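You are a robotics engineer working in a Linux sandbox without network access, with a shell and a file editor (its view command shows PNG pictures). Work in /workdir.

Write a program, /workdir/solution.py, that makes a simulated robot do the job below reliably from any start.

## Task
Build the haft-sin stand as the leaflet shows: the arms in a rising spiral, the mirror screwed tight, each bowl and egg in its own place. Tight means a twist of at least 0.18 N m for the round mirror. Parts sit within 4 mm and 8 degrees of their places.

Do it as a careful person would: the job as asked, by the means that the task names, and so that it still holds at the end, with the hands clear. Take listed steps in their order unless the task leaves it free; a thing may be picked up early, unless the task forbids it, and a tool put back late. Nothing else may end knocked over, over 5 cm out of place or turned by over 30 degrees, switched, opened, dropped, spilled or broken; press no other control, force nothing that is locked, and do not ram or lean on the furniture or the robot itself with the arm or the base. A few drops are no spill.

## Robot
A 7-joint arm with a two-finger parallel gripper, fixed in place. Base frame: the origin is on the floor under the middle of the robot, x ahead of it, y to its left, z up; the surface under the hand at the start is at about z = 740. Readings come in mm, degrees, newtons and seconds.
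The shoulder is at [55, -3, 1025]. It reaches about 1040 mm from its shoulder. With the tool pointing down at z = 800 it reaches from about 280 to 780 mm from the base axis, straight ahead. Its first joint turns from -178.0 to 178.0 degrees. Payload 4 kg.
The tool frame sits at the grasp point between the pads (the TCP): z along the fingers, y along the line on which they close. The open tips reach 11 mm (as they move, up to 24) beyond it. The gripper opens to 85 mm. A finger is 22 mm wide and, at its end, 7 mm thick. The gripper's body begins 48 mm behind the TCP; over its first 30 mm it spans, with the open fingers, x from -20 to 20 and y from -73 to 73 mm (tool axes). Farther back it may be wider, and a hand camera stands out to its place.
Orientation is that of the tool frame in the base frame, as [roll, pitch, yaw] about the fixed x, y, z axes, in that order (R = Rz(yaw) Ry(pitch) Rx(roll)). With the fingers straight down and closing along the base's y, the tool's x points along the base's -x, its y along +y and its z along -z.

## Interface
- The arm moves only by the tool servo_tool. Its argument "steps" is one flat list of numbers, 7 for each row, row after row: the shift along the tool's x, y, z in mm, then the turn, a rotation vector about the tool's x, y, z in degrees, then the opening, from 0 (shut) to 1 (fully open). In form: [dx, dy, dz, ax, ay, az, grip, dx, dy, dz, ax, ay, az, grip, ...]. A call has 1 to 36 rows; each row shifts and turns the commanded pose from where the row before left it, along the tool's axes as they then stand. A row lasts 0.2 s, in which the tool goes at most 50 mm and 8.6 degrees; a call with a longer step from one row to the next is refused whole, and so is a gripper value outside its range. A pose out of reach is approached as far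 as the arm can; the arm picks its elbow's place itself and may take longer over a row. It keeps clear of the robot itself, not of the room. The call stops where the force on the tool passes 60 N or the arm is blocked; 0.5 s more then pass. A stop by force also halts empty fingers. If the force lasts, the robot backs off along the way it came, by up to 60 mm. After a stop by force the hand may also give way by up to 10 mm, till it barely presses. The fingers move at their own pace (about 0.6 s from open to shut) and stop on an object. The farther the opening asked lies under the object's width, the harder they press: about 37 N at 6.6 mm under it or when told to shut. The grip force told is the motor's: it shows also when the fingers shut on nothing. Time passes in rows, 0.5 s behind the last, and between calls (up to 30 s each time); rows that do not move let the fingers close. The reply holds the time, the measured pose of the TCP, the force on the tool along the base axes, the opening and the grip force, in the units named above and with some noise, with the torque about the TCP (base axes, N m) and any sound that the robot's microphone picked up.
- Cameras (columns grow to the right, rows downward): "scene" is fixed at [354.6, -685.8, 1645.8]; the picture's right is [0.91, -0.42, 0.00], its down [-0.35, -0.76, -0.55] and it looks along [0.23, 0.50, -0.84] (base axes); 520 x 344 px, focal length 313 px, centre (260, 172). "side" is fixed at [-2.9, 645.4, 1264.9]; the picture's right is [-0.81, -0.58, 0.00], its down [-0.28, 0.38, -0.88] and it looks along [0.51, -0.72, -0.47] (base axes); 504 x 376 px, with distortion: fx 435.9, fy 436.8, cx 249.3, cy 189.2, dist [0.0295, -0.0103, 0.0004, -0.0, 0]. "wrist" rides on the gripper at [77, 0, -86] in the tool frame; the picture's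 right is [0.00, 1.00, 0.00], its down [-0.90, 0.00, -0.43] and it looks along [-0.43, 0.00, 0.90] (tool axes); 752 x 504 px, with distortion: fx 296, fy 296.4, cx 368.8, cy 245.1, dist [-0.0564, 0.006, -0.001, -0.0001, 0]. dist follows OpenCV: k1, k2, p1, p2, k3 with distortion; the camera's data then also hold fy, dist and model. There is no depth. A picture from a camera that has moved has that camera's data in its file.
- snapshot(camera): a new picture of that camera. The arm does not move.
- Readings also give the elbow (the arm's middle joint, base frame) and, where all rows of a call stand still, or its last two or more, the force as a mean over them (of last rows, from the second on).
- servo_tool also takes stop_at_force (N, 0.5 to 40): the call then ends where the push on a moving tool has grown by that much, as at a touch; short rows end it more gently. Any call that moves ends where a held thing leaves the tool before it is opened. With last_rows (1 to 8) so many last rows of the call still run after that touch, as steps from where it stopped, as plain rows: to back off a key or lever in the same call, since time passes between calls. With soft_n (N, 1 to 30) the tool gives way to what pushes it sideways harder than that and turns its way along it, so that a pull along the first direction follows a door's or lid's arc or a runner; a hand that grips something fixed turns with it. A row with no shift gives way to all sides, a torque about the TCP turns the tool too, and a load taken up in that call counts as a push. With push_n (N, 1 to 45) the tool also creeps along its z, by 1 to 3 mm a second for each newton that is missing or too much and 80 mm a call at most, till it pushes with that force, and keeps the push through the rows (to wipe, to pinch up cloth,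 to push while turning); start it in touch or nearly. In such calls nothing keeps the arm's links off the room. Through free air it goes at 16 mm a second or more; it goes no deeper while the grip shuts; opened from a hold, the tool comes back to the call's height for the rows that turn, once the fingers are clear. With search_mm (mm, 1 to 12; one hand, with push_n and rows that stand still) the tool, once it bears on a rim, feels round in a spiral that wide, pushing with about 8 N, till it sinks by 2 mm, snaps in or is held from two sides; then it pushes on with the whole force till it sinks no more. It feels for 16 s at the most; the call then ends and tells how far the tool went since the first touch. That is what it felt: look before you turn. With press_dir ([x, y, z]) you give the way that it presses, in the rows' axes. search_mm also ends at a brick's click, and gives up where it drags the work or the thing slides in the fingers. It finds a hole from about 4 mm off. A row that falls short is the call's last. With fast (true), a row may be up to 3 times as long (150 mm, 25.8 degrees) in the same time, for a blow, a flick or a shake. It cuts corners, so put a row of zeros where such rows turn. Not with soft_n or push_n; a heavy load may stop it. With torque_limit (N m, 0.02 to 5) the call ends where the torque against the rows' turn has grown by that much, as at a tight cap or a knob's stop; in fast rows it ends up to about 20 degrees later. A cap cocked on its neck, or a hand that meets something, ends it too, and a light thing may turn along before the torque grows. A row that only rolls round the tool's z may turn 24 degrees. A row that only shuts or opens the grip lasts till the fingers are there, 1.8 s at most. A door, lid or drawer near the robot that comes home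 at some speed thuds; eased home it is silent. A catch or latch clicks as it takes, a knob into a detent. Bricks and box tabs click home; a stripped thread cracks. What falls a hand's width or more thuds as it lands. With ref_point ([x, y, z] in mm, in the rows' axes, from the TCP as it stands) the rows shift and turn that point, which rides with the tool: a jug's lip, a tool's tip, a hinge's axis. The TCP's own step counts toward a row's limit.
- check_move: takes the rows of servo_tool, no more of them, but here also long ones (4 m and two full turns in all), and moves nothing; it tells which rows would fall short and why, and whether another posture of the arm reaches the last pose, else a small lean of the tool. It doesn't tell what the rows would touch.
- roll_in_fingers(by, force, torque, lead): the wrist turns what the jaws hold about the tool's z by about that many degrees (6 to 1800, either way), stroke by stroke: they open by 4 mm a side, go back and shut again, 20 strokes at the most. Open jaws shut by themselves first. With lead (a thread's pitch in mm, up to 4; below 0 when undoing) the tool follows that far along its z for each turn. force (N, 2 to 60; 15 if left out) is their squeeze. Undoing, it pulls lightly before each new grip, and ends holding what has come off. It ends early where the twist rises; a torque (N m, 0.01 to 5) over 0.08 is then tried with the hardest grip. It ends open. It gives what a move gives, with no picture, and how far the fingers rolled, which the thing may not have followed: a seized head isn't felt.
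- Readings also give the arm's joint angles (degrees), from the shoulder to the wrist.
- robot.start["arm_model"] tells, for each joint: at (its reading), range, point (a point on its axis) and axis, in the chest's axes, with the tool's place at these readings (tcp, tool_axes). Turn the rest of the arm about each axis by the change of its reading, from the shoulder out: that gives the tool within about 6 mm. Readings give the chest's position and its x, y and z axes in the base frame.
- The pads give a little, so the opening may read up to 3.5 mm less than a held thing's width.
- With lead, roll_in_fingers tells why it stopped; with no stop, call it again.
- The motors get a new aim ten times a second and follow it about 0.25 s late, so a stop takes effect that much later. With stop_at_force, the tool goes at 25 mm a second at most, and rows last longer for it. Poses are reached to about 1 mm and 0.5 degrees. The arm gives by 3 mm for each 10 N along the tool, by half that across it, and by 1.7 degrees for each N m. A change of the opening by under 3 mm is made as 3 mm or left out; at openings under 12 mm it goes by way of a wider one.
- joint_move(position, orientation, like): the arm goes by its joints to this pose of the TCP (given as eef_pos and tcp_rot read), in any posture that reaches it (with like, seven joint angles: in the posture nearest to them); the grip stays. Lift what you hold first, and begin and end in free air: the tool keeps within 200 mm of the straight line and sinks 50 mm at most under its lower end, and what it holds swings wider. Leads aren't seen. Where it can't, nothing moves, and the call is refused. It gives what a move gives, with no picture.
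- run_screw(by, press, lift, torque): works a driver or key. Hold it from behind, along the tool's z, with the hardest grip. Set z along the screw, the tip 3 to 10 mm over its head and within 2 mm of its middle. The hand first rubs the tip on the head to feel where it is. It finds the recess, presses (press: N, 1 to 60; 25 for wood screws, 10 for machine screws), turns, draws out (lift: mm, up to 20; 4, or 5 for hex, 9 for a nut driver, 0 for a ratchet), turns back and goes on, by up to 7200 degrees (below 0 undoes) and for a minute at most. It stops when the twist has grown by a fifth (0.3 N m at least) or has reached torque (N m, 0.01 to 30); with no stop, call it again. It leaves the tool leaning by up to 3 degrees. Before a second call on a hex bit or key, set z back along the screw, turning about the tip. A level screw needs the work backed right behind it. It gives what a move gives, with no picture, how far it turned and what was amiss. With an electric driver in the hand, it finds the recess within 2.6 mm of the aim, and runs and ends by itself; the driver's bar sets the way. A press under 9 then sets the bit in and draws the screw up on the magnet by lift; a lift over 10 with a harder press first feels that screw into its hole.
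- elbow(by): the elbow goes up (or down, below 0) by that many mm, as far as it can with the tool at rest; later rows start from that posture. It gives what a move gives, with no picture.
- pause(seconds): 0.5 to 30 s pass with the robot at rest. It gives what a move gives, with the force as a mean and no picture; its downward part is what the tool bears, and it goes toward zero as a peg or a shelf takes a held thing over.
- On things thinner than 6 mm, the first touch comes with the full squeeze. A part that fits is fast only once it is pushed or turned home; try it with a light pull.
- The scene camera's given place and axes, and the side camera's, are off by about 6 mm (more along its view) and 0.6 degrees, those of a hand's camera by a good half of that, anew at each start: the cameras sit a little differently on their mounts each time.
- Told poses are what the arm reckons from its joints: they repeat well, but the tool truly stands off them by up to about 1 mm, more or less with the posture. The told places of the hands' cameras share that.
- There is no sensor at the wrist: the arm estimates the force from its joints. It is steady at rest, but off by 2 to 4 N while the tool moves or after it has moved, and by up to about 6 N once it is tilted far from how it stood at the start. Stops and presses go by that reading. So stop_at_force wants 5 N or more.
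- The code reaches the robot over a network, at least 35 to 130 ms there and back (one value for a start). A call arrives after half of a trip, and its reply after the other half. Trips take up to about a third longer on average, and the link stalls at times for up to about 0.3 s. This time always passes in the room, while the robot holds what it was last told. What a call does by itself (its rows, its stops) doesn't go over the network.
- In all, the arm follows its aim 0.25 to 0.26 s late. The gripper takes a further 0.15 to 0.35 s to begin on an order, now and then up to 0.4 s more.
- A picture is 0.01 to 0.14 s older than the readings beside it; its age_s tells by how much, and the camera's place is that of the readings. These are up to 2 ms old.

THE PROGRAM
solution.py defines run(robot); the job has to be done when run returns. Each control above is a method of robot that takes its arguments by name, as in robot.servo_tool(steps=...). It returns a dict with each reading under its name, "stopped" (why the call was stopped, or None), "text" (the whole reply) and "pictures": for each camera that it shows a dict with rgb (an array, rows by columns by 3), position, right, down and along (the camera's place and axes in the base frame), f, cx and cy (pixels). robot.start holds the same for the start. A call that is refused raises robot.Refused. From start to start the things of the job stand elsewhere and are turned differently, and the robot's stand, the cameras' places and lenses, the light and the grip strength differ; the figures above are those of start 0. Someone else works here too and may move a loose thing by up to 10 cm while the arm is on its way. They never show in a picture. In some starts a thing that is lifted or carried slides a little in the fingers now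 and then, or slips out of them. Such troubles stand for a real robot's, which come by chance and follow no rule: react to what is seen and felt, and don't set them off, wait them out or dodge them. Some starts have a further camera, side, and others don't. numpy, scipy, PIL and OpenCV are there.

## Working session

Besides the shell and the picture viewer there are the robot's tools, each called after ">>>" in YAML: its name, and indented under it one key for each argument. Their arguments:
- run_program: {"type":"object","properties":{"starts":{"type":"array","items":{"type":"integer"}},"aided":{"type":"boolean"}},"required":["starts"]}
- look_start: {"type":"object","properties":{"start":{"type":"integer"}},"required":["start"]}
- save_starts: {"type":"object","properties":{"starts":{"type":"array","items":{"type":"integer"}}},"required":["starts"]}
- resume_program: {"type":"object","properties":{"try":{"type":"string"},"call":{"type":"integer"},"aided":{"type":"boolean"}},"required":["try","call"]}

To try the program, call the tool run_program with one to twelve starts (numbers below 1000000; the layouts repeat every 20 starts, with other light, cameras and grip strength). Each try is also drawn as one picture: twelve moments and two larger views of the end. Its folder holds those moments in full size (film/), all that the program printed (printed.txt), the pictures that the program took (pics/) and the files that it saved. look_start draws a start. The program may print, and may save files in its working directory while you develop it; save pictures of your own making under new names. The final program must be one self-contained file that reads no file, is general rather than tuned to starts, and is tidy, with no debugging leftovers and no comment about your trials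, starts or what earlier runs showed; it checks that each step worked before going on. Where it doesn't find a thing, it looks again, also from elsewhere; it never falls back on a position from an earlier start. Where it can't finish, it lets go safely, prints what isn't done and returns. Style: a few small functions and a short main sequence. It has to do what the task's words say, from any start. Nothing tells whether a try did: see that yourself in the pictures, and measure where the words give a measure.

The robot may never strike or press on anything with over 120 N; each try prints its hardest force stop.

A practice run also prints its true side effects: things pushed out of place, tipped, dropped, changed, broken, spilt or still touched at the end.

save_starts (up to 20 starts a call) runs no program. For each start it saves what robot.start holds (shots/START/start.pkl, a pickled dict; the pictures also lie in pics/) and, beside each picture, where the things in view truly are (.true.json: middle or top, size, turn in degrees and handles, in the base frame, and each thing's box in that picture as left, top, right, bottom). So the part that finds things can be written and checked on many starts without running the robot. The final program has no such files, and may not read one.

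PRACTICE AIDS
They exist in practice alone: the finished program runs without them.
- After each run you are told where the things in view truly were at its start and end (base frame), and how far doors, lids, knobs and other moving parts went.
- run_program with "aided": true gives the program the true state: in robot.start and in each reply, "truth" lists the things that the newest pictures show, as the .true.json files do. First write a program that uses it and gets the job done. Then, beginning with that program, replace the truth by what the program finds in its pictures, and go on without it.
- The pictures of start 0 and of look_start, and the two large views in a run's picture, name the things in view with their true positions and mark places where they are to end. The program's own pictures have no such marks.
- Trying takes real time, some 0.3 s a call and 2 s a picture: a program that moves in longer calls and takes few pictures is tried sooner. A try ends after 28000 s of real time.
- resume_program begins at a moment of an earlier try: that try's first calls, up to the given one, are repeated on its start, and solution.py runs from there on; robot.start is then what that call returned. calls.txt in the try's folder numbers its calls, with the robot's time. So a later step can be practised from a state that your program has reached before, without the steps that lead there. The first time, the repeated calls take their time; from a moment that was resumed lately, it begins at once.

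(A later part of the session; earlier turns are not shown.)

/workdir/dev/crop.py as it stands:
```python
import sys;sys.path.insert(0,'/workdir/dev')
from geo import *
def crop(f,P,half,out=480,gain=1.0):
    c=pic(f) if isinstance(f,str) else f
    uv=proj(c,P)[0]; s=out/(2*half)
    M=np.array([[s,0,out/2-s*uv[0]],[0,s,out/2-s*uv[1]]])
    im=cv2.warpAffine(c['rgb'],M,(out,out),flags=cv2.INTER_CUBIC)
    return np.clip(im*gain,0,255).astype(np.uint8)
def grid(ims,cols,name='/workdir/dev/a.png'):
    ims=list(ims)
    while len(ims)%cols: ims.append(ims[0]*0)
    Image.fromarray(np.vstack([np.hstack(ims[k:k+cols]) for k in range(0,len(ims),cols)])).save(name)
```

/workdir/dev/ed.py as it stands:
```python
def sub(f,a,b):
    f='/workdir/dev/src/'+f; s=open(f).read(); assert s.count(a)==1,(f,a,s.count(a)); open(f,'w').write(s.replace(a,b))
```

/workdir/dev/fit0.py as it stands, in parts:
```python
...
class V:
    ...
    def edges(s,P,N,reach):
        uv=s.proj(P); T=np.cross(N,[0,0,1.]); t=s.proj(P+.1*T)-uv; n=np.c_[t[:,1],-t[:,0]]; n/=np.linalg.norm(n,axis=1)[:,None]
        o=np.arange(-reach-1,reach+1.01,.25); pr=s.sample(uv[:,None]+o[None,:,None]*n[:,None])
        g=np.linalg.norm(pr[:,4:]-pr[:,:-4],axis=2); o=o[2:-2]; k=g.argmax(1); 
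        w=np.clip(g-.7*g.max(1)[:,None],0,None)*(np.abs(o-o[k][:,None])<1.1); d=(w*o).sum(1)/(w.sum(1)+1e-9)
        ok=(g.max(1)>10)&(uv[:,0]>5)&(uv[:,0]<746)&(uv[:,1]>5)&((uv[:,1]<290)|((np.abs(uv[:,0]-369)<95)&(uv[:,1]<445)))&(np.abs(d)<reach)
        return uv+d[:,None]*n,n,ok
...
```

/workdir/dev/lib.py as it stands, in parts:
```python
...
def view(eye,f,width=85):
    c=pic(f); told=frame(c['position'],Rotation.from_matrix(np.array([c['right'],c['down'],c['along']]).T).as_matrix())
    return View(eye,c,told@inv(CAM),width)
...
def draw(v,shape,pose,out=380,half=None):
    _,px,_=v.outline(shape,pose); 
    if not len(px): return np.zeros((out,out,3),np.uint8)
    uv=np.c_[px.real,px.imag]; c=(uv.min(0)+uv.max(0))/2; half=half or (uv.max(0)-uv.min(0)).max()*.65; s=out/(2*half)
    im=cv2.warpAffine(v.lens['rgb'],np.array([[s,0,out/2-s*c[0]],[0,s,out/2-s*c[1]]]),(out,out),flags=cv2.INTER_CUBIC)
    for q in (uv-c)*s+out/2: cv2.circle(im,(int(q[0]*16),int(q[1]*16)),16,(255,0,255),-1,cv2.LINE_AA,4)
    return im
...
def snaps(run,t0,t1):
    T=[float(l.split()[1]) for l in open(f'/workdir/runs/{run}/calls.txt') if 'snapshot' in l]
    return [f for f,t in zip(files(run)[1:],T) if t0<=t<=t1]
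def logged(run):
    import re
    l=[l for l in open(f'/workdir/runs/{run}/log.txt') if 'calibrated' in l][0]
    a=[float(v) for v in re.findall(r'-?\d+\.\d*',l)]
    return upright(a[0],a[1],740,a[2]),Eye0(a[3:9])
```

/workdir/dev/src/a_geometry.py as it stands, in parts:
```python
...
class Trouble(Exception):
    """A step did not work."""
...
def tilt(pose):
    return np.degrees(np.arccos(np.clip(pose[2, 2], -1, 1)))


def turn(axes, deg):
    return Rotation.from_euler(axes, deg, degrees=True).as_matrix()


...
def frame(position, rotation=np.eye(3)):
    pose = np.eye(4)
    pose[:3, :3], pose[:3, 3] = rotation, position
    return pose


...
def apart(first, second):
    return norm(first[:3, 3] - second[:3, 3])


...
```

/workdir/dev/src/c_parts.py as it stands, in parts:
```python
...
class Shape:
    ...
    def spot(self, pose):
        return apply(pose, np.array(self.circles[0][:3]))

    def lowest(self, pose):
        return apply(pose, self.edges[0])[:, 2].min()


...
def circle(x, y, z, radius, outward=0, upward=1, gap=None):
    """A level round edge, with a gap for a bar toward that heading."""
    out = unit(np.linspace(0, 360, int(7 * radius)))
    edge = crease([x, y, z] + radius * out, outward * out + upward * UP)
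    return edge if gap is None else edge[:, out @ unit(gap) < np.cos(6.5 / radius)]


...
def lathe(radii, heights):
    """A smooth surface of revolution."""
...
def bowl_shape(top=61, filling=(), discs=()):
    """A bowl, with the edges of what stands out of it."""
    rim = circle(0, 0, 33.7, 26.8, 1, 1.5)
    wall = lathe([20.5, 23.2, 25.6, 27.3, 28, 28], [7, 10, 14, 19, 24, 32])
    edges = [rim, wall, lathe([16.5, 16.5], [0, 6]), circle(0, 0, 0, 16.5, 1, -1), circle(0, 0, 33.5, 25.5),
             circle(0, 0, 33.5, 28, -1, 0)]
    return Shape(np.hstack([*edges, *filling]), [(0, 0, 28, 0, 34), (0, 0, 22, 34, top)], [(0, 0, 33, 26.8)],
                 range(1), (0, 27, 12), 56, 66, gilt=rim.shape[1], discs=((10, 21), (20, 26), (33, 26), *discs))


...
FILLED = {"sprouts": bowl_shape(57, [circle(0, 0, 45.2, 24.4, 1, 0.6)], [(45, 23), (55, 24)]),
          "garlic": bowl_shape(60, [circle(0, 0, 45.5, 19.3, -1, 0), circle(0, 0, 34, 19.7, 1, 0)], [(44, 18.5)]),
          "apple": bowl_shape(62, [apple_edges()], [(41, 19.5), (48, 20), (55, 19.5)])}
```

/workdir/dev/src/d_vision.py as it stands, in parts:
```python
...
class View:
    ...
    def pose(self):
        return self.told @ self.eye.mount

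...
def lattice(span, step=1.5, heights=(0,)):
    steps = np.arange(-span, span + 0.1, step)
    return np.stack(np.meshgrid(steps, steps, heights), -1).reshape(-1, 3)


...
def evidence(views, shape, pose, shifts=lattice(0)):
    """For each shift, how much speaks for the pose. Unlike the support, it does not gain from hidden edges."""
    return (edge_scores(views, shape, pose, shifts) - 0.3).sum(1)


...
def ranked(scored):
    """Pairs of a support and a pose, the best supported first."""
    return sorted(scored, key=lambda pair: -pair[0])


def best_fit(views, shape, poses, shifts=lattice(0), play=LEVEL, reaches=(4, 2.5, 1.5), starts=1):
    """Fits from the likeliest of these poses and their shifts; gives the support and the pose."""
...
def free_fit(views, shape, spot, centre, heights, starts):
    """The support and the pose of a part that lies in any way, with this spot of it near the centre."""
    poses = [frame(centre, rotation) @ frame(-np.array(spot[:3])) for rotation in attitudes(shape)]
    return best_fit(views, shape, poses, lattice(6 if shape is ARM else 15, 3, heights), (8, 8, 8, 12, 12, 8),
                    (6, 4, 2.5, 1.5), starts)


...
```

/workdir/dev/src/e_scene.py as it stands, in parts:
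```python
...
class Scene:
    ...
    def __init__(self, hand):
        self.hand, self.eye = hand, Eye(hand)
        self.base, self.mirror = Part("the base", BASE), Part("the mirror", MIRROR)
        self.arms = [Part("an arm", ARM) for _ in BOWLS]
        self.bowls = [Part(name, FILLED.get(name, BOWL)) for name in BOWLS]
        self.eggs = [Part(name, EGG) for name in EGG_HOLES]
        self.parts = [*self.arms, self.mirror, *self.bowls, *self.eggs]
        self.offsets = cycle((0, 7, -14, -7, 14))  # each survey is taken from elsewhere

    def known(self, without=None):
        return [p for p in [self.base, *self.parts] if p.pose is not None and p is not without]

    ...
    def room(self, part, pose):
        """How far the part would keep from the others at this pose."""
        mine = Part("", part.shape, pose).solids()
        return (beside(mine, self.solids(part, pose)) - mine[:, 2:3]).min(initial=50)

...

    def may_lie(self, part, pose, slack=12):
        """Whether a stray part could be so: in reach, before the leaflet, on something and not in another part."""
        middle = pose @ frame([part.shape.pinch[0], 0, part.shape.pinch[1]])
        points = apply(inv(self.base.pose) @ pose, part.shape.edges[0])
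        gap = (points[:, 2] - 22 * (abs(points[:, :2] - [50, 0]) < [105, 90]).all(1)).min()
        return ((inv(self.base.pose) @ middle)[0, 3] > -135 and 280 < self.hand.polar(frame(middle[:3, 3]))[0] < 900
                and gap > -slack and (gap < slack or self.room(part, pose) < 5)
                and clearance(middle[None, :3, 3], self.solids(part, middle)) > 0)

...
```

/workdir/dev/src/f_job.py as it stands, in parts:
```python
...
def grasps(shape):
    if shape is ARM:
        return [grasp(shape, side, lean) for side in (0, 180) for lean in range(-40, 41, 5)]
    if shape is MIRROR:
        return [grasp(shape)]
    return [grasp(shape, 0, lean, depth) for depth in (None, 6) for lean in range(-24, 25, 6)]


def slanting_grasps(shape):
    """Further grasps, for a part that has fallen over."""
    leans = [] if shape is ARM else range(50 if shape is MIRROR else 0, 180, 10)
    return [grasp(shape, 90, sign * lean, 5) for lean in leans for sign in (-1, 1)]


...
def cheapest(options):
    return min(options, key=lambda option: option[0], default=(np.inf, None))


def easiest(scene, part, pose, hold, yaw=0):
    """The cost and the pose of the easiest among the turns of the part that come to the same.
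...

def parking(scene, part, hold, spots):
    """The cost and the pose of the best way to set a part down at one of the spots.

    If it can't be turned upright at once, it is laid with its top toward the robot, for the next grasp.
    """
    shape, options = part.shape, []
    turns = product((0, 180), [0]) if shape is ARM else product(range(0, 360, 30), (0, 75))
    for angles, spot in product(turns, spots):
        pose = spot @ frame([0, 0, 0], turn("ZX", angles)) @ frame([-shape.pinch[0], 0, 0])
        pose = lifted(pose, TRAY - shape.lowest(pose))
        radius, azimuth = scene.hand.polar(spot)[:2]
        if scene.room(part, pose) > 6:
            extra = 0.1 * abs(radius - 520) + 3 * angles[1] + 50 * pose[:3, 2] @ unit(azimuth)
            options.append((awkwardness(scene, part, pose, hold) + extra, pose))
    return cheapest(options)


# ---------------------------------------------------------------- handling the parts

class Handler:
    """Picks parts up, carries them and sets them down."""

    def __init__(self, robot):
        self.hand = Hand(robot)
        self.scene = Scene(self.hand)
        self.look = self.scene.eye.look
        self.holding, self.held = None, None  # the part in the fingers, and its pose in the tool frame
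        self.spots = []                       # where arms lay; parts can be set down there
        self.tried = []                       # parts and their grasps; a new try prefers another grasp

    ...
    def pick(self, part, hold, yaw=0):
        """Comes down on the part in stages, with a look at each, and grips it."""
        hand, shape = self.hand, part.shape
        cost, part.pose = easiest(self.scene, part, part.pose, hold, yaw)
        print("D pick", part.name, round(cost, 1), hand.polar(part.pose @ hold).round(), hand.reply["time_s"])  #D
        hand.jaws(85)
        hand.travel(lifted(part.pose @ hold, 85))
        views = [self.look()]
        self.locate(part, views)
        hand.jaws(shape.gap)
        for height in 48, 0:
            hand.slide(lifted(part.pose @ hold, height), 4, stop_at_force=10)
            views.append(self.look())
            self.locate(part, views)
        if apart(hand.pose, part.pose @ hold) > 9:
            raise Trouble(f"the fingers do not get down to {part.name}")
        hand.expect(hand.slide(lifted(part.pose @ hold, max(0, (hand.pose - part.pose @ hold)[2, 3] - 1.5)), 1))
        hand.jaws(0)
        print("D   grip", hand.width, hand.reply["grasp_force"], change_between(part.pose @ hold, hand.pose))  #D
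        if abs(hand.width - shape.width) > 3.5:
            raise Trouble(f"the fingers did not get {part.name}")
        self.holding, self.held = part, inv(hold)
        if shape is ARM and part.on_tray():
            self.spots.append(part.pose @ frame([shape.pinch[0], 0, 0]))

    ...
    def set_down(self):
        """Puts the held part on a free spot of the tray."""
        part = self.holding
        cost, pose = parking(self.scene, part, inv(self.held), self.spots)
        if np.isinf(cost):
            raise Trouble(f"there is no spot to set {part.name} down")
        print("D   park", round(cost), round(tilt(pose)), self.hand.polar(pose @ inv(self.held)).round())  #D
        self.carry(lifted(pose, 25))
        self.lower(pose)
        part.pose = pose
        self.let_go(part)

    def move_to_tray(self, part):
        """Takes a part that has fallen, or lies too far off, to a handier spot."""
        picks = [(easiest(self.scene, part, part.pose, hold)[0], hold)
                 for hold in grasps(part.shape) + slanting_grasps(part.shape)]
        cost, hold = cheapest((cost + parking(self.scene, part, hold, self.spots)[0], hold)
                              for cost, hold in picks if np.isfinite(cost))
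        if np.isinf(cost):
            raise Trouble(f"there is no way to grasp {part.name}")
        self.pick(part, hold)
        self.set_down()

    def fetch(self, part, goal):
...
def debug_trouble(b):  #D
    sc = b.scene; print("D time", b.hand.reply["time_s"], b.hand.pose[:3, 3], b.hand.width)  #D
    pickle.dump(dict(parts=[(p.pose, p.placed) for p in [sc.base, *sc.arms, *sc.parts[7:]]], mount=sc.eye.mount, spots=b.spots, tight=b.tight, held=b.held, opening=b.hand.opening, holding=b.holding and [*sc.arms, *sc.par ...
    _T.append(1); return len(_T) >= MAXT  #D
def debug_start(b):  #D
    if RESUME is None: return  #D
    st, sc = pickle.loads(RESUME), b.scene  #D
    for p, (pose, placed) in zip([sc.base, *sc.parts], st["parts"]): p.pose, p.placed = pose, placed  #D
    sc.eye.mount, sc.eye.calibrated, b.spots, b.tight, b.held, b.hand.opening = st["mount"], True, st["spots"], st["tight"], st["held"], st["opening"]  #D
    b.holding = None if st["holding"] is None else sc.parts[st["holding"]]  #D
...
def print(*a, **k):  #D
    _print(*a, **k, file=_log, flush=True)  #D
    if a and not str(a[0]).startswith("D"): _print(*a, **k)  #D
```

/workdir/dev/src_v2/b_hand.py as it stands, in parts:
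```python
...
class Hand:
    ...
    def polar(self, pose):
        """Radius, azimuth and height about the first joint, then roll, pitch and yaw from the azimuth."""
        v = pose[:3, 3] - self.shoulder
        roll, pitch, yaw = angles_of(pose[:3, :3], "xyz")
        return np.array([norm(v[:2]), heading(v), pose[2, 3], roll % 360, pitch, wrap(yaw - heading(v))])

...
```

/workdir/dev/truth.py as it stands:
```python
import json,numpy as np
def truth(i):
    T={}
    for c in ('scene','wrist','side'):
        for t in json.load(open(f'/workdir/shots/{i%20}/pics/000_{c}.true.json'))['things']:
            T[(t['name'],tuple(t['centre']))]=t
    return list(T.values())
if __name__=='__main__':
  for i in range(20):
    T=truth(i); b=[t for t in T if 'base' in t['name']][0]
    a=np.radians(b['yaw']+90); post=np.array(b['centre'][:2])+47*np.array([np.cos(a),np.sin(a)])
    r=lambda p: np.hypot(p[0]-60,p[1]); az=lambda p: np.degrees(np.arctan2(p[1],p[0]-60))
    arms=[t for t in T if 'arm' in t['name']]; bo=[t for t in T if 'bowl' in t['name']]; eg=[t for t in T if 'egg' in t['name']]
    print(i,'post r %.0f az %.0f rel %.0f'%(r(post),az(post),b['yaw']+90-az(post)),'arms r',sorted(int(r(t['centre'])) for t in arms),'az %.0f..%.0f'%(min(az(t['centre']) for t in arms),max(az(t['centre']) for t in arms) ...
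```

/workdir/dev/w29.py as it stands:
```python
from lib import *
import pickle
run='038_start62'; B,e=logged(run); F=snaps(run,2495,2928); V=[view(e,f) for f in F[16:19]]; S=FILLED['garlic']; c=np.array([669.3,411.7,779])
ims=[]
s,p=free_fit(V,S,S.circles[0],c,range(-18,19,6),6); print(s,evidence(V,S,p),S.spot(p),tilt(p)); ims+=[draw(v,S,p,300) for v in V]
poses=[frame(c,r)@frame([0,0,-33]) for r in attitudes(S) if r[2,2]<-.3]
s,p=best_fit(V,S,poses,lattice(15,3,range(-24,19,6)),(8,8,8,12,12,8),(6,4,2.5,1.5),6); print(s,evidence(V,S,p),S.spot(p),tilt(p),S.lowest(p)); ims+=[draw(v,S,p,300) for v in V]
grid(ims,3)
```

View /workdir/dev/a.png

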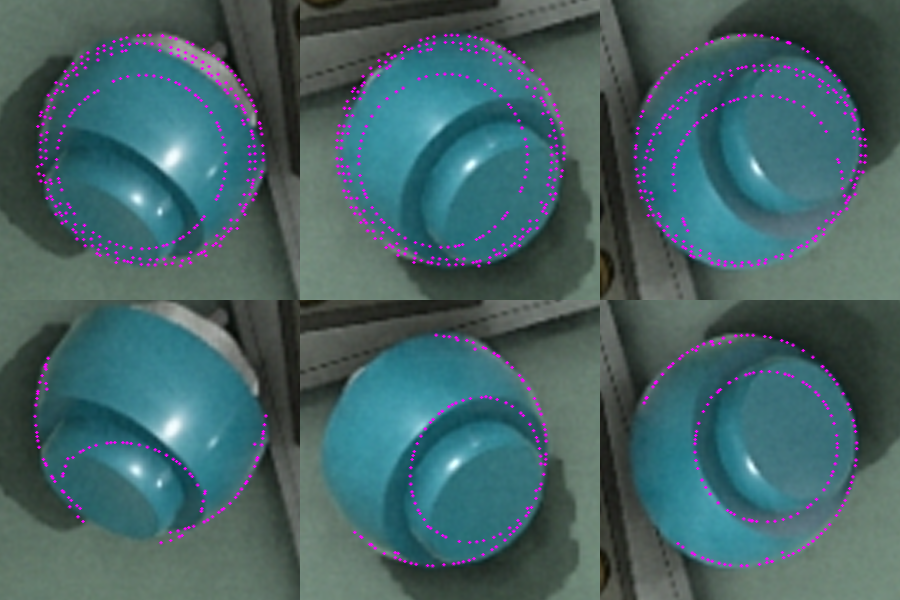

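```bash
cd /workdir/dev; python - <<'E'
from ed import sub
sub('c_parts.py','''             circle(0, 0, 33.5, 28, -1, 0)]''','''             circle(0, 0, 33.5, 28, -1, 0), circle(0, 0, 7, 20.5, 0, -1), circle(0, 0, 7, 16.5, 0, -1)]''')
E
cat >> w29.py <<'E'
poses=[frame(np.array([671,415,763.]),turn('ZX',[a,b]))@frame([0,0,-22]) for a in range(0,360,10) for b in range(110,171,10)]
s,p=best_fit(V,S,poses,lattice(9,3,range(-12,13,3)),(8,8,8,12,12,8),(6,4,2.5,1.5),10); print(s,evidence(V,S,p),S.spot(p),tilt(p),S.lowest(p)); ims+=[draw(v,S,p,300) for v in V]
grid(ims,3)
E
OMP_NUM_THREADS=1 python w29.py
```

```text
0.5143557891610543 [176.2] [669.39 410.88 775.75] 16.76105563773808
0.5335379230437688 [146.29] [672.35 413.53 760.91] 145.2659241923365 739.6460337374872
0.5441983004502596 [147.04] [672.15 414.97 762.  ] 142.20693691582923 740.2948480917089
```

View /workdir/dev/a.png

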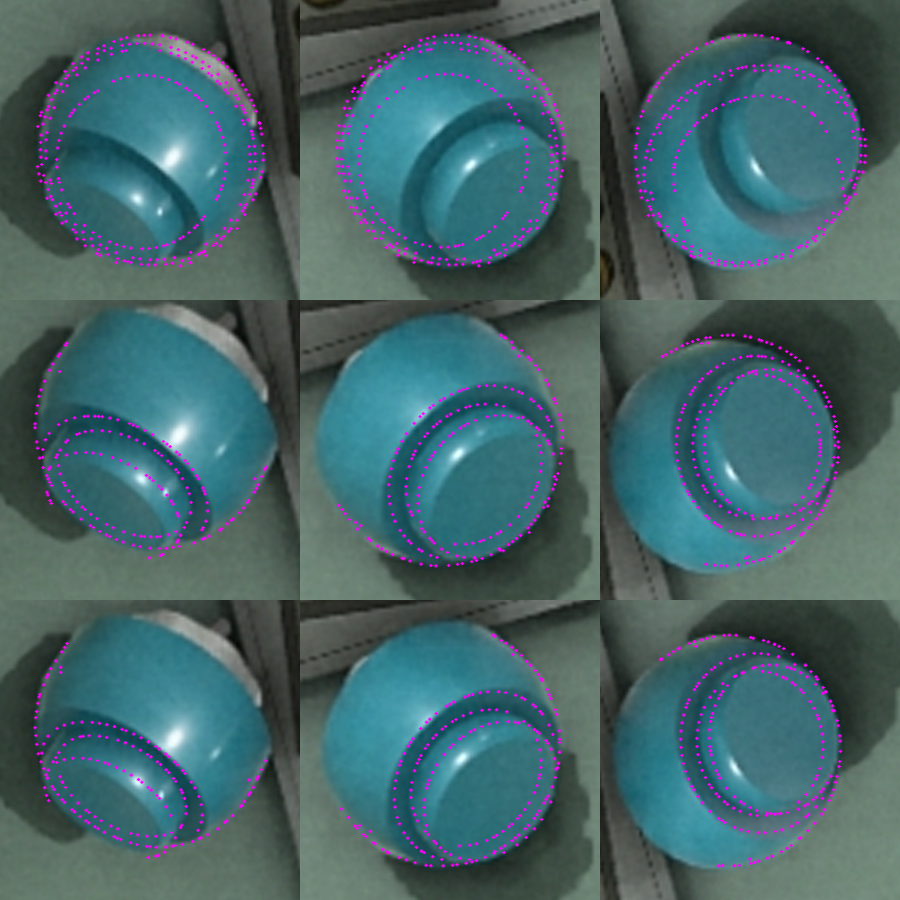

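```bash
cd /workdir/dev; cat > w30.py <<'E'
from lib import *
import copy
run='038_start62'; B,e=logged(run); F=snaps(run,2495,2928); V=[view(e,f) for f in F[16:19]]; S0=FILLED['garlic']
p0=frame(np.array([672,414.5,761.]),np.eye(3))
keep=~((S0.edges[0,:,2]<7.01)&S0.edges[2].any(1)); res=[]
def mk(rf,zs,rs):
    S=copy.copy(S0); S.edges=np.hstack([S0.edges[:,keep],circle(0,0,0,rf,0,-1),circle(0,0,zs,rs,1,-1),circle(0,0,zs,16.5,1,-.5),circle(0,0,33.5,28,1,-.8)]); return S
S=mk(14.5,7,20.5)
poses=[frame(np.array([672,414.5,761.]),turn('ZX',[a,b]))@frame([0,0,-33]) for a in range(0,360,15) for b in range(125,161,10)]
s,p=best_fit(V,S,poses,lattice(6,3,range(-6,7,3)),(8,8,8,12,12,8),(6,4,2.5,1.5),6); print(s,evidence(V,S,p),S.spot(p),tilt(p),S.lowest(p))
for rf,zs,rs in product((13.5,14.5,15.5),(6,7,8),(20.5,21.5)):
    S=mk(rf,zs,rs); s,q=best_fit(V,S,[p],lattice(0),(8,8,8,12,12,8)); res.append((evidence(V,S,q)[0],s,rf,zs,rs,tilt(q),S,q))
res=ranked(res); [print(np.array(r[:6])) for r in res[:5]]
S,q=res[0][6:]; grid([draw(v,S,q,400) for v in V],3)
c=np.array([669.3,411.7,779]); s,p=free_fit(V,S,S.circles[0],c,range(-18,19,6),6); print(s,evidence(V,S,p),S.spot(p),tilt(p))
E
OMP_NUM_THREADS=1 python w30.py
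```

```text
0.6053616700150689 [207.31] [672.42 414.99 761.97] 141.69557002843695 740.1962004002241
[235.65   0.65  15.5    8.    21.5  138.88]
[231.86   0.65  15.5    6.    21.5  141.44]
[230.85   0.65  14.5    8.    21.5  138.4 ]
[228.47   0.64  15.5    7.    21.5  140.07]
[228.3    0.64  13.5    7.    21.5  139.72]
0.6471879227475413 [228.21] [672.2  415.44 761.83] 138.64191869319546
```

View /workdir/dev/a.png

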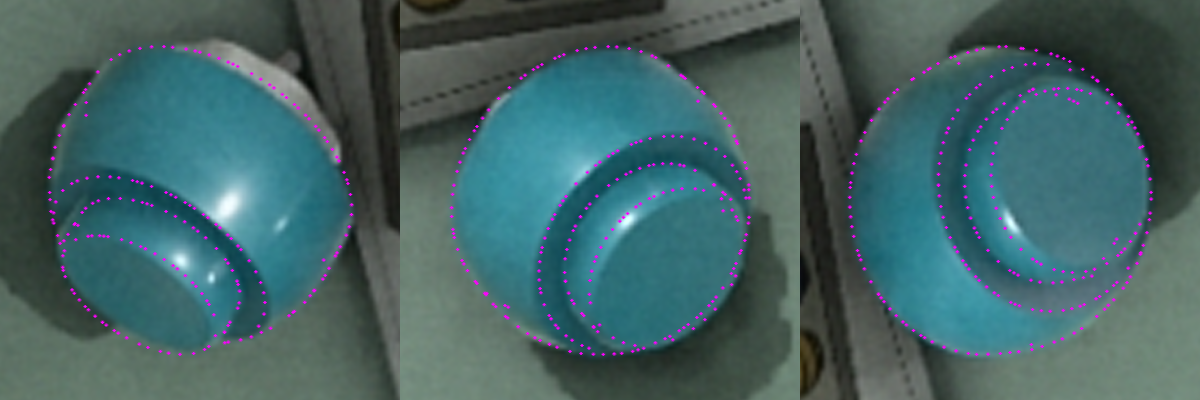

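```bash
cd /workdir/dev; python - <<'E'
from ed import sub
sub('c_parts.py','''    edges = [rim, wall, lathe([16.5, 16.5], [0, 6]), circle(0, 0, 0, 16.5, 1, -1), circle(0, 0, 33.5, 25.5),
             circle(0, 0, 33.5, 28, -1, 0), circle(0, 0, 7, 20.5, 0, -1), circle(0, 0, 7, 16.5, 0, -1)]
''','''    underside = [circle(0, 0, z, radius, 0.6, -1) for z, radius in ((0, 15.5), (8, 16.5), (8, 21.5), (33.5, 28))]
    edges = [rim, circle(0, 0, 33.5, 25.5), circle(0, 0, 33.5, 28, -1, 0), wall, lathe([16.5] * 2, [0, 6]), *underside]
''')
sub('e_scene.py','''        self.offsets = cycle''','''        self.spots = []                            # where arms lay; parts can be set down there
        self.offsets = cycle''')
sub('e_scene.py','''        return ((inv(self.base.pose) @ middle)[0, 3] > -135 and 280 < self.hand.polar(frame(middle[:3, 3]))[0] < 900
                and gap > -slack and (gap < slack or self.room(part, pose) < 5)
''','''        return (self.behind_post(middle[:3, 3]) < 135 and 230 < self.hand.polar(frame(middle[:3, 3]))[0] < 900
                and gap > -slack and (gap < 2 * slack or self.room(part, pose) < 5)
''')
sub('e_scene.py','''    def may_lie(self''','''    def behind_post(self, point):
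        """How far a point lies toward the leaflet, which stands square to the way the arms lay."""
        axis = [*self.spots, self.base.pose][0][:3, 0]
        return (self.base.pose[:3, 3] - point) @ axis * np.sign(axis @ self.base.pose[:3, 0])

    def may_lie(self''')
sub('f_job.py','''        self.spots = []                       # where arms lay; parts can be set down there
''','')
sub('f_job.py','self.spots.append(','self.scene.spots.append(')
sub('f_job.py','def parking(scene, part, hold, spots):','def parking(scene, part, hold):')
sub('f_job.py','to set a part down at one of the spots.','to set a part down on the tray.')
sub('f_job.py','product(turns, spots)','product(turns, scene.spots)')
sub('f_job.py','inv(self.held), self.spots)','inv(self.held))')
sub('f_job.py','''    def move_to_tray(self, part):
        """Takes a part that has fallen, or lies too far off, to a handier spot."""
        picks = [(easiest(self.scene, part, part.pose, hold)[0], hold)
                 for hold in grasps(part.shape) + slanting_grasps(part.shape)]
        cost, hold = cheapest((cost + parking(self.scene, part, hold, self.spots)[0], hold)
                              for cost, hold in picks if np.isfinite(cost))
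        if np.isinf(cost):
            raise Trouble(f"there is no way to grasp {part.name}")
        self.pick(part, hold)
        self.set_down()
''','''    def move_to_tray(self, part):
        """Takes a part that has fallen, or lies too far off, to a handier spot; or first one that hems it in."""
        near = [p for p in self.scene.known(self.scene.base) if not p.placed and apart(p.pose, part.pose) < 100]
        for mover in sorted(near, key=lambda p: apart(p.pose, part.pose)):
            cost, hold = rescue(self.scene, mover)
            if np.isfinite(cost):
                self.pick(mover, hold)
                self.set_down()
                return
        raise Trouble(f"there is no way to grasp {part.name}")
''')
sub('f_job.py','''    return cheapest(options)


# ---''','''    return cheapest(options)


def rescue(scene, part):
    """The cost and the grasp of the best way to get a part onto the tray, however it lies."""
    holds = grasps(part.shape) + slanting_grasps(part.shape)
    picks = [(easiest(scene, part, part.pose, hold)[0], hold) for hold in holds]
    return cheapest((cost + parking(scene, part, hold)[0], hold) for cost, hold in picks if np.isfinite(cost))


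# ---''')
sub('f_job.py','spots=b.spots','spots=sc.spots')
sub('f_job.py','sc.eye.calibrated, b.spots,','sc.eye.calibrated, sc.spots,')
E
OMP_NUM_THREADS=1 python w19.py | cut -c1-110; sed -i '/^poses=/,$d' w29.py; OMP_NUM_THREADS=1 python w29.py; ls ../runs/038_start6[123]/*.pkl | tr '\n' ' '; grep -h -A2 "test drop" ../runs/038_start6[123]/log.txt | grep time
```

```text
sprouts   16   -6 0.79 [-0.1  0.3] [0.81 0.81 0.75] [0.1 0.1 0. ] | free 0.79 [-1.1  0.2 -1.6] z 0.81 [ 0.  -0
sprouts   9     0 0.76 [-0.   0.1] [0.76 0.74 0.76] [0.2 0.3 0.2] | free 0.74 [-0.2  0.1 -1.1] z 0.73 [ 0.1 -0
sprouts   9     6 0.25 [ 1.5 -0.2] [0.55 0.42 0.21] [6.3 6.9 0.7] | free 0.04 [-1.1  1.8 -0. ] z 0.00 [-0.7  5
sprouts   9    -6 0.78 [ 0.1 -0.1] [0.81 0.78 0.75] [0.1 0.  0.2] | free 0.79 [0.2 0.4 0.3] z 0.78 [0.3 0.1]
sprouts   5     0 0.75 [-0.1 -0.1] [0.72 0.77 0.75] [0.3 0.1 0.3] | free 0.76 [-0.6  0.4 -0.4] z 0.77 [0.3 0.5
samanu    16  -12 0.86 [-0.1  0.4] [0.86 0.85 0.84] [0.3 0.1 0.3] | free 0.85 [ 0.8 -0.1 -0.2] z 0.85 [-0.1 -1
samanu    9     0 0.81 [0.  0.1] [0.76 0.79 0.83] [0.1 0.1 0.1] | free 0.82 [-0.1  0.2 -0.7] z 0.82 [ 0.2 -0.6
samanu    5     0 0.81 [-0.1  0. ] [0.75 0.81 0.83] [0.1 0.2 0.2] | free 0.83 [0.2 0.3 0.1] z 0.83 [ 0.1 -0.4]
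senjed    16    0 0.86 [-0.2  0.1] [0.86 0.87 0.83] [0.2 0.  0.1] | free 0.80 [ 1.2  0.  -0.2] z 0.80 [-0.  -1
senjed    9     0 0.88 [-0.1  0. ] [0.88 0.87 0.86] [0.1 0.1 0.2] | free 0.77 [-0.1  0.3 -0. ] z 0.76 [ 0.2 -0
senjed    5     0 0.82 [-0.1 -0. ] [0.77 0.81 0.83] [0.3 0.1 0.2] | free 0.76 [0.2 0.4 0.5] z 0.75 [0.2 0.4]
garlic    16  -12 0.74 [0.2 0. ] [0.76 0.77 0.68] [0.1 0.2 0.2] | free 0.67 [-0.1  0.1 -0.1] z 0.67 [ 0.1 -0. 
garlic    9     0 0.81 [-0. -0.] [0.85 0.83 0.75] [0.2 0.1 0.1] | free 0.67 [-0.6  0.3 -0.8] z 0.66 [ 0.3 -0.2
garlic    5   -12 0.75 [-0.  0.] [0.82 0.78 0.66] [0.1 0.1 0.1] | free 0.60 [ 0.1  0.2 -0.1] z 0.60 [ 0.2 -0.2
apple     16  -12 0.78 [0.  0.1] [0.78 0.78 0.76] [0.2 0.  0.2] | free 0.71 [-0.9  0.2 -6.2] z 0.69 [ 0.3 -5.7
apple     9     0 0.80 [-0.1 -0.1] [0.8  0.8  0.78] [0.1 0.2 0.2] | free 0.67 [-1.   0.2  0.3] z 0.63 [0.3 2. 
apple     5    18 0.73 [0.2 0.2] [0.69 0.74 0.71] [0.1 0.1 0.1] | free 0.77 [ 0.3  0.1 -0.8] z 0.76 [ 0.3 -2.3
sumac     16    0 0.86 [ 0.1 -0. ] [0.84 0.85 0.85] [0.2 0.2 0.2] | free 0.81 [ 0.7 -0.2  0.4] z 0.81 [ 0.2 -0
sumac     9     0 0.88 [-0. -0.] [0.88 0.87 0.85] [0.1 0.  0.2] | free 0.81 [0.1 0.2 0.1] z 0.81 [0.3 0. ]
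coins     16    0 0.85 [-0.1  0.1] [0.85 0.85 0.83] [0.1 0.1 0.2] | free 0.83 [1.7 0.2 1.4] z 0.77 [ 0.6 -0.5]
coins     9     0 0.77 [-0.   0.1] [0.71 0.75 0.81] [0.  0.1 0.1] | free 0.83 [0.9 0.5 0.6] z 0.82 [ 0.1 -0.5]
yellow egg16    0 0.82 [0. 0.] [0.83 0.81 0.8 ] [0.4 0.2 0.1] | free 0.77 [1.  0.2 1. ] z 0.78 [ 0.1 -0.2]
yellow egg9     0 0.79 [ 0.2 -0.2] [0.83 0.81 0.73] [0.1 0.3 0. ] | free 0.71 [-0.1  0.2  0.1] z 0.72 [0.2 0.3
blue egg  16   18 0.94 [ 0.  -0.1] [0.91 0.92 0.93] [0.5 0.2 0.1] | free 0.81 [-0.3 -0.6 -2. ] z 0.83 [-0.3 -1
blue egg  9    -6 0.86 [ 0.1 -0.1] [0.88 0.87 0.82] [0.2 0.1 0. ] | free 0.82 [-0.6  0.4  0.3] z 0.82 [0.3 0.9
red egg   9    -6 0.82 [ 0.2 -0.2] [0.84 0.84 0.77] [0.1 0.3 0.1] | free 0.70 [-1.2  0.2 -1.3] z 0.69 [ 0.1 -0
pink egg  9     0 0.84 [0.1 0. ] [0.84 0.83 0.82] [0.1 0.2 0. ] | free 0.74 [-0.   0.3  0.1] z 0.74 [ 0.2 -0.1
0.0 [680.  244.7 746. ]
0.65 [685.81 250.57 746.  ]
0.0 [648. 306. 746.]
0.59 [654.7  311.97 746.  ]
0.6061801842173998 [219.81] [672.12 415.29 762.21] 138.88793020507075
../runs/038_start61/state_1425.pkl ../runs/038_start61/state_2024.pkl ../runs/038_start61/state_2627.pkl ../runs/038_start61/state_273.pkl ../runs/038_start61/state_3233.pkl ../runs/038_start61/state_3831.pkl ../runs/038_start61/state_4412.pkl ../runs/038_start61/state_5004.pkl ../runs/038_start61/state_5599.pkl ../runs/038_start61/state_6193.pkl ../runs/038_start61/state_6787.pkl ../runs/038_start61/state_839.pkl ../runs/038_start62/state_1460.pkl ../runs/038_start62/state_2494.pkl ../runs/038_start62/state_2928.pkl ../runs/038_start62/state_3390.pkl ../runs/038_start62/state_3664.pkl ../runs/038_start62/state_4152.pkl ../runs/038_start62/state_4645.pkl ../runs/038_start62/state_5058.pkl ../runs/038_start62/state_5494.pkl ../runs/038_start62/state_5839.pkl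 ../runs/038_start62/state_6309.pkl ../runs/038_start62/state_772.pkl ../runs/038_start63/state_2199.pkl ../runs/038_start63/state_3076.pkl ../runs/038_start63/state_3230.pkl ../runs/038_start63/state_3390.pkl ../runs/038_start63/state_3548.pkl ../runs/038_start63/state_3706.pkl ../runs/038_start63/state_3868.pkl ../runs/038_start63/state_4027.pkl ../runs/038_start63/state_4185.pkl ../runs/038_start63/state_4343.pkl ../runs/038_start63/state_4498.pkl ../runs/038_start63/state_498.pkl D time 273.3 [292.7 688.9 845.2] 0.0
D time 771.8 [421.9 542.1 930.5] 0.0
D time 1460.2 [428.5 498.7 967. ] 6.1
D time 2494.0 [608.8 353.6 904.2] 0.0
D time 497.8 [629.8  53.1 935.7] 0.0
D time 2198.9 [684.8 -31.7 979.7] 0.0
D time 3075.9 [ 422.  -191.4  855.6] 0.0
```

```bash
cd /workdir; ls; wc -l dev/src/*.py; cat dev/build.sh; ls runs | tail -20
```

```text
dev
pics
runs
shots
solution.py
start0
  118 dev/src/a_geometry.py
  145 dev/src/b_hand.py
  134 dev/src/c_parts.py
  262 dev/src/d_vision.py
  239 dev/src/e_scene.py
  444 dev/src/f_job.py
 1342 total
#!/bin/bash
cd /workdir; cat dev/src/*.py > solution.py
if [ "$1" = final ]; then sed -i '/#D$/d' solution.py; elif [ -n "$1" ]; then cat "$1" >> solution.py; fi
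python -m py_compile solution.py && wc -l solution.py; rm -rf __pycache__
033_start16
034_start10
035_start16
035_start5
035_start9
036_start16
036_start5
036_start9
037_start36
037_start37
037_start38
037_start39
038_start61
038_start62
038_start63
038_start65
038_start66
038_start67
038_start68
038_start70
```

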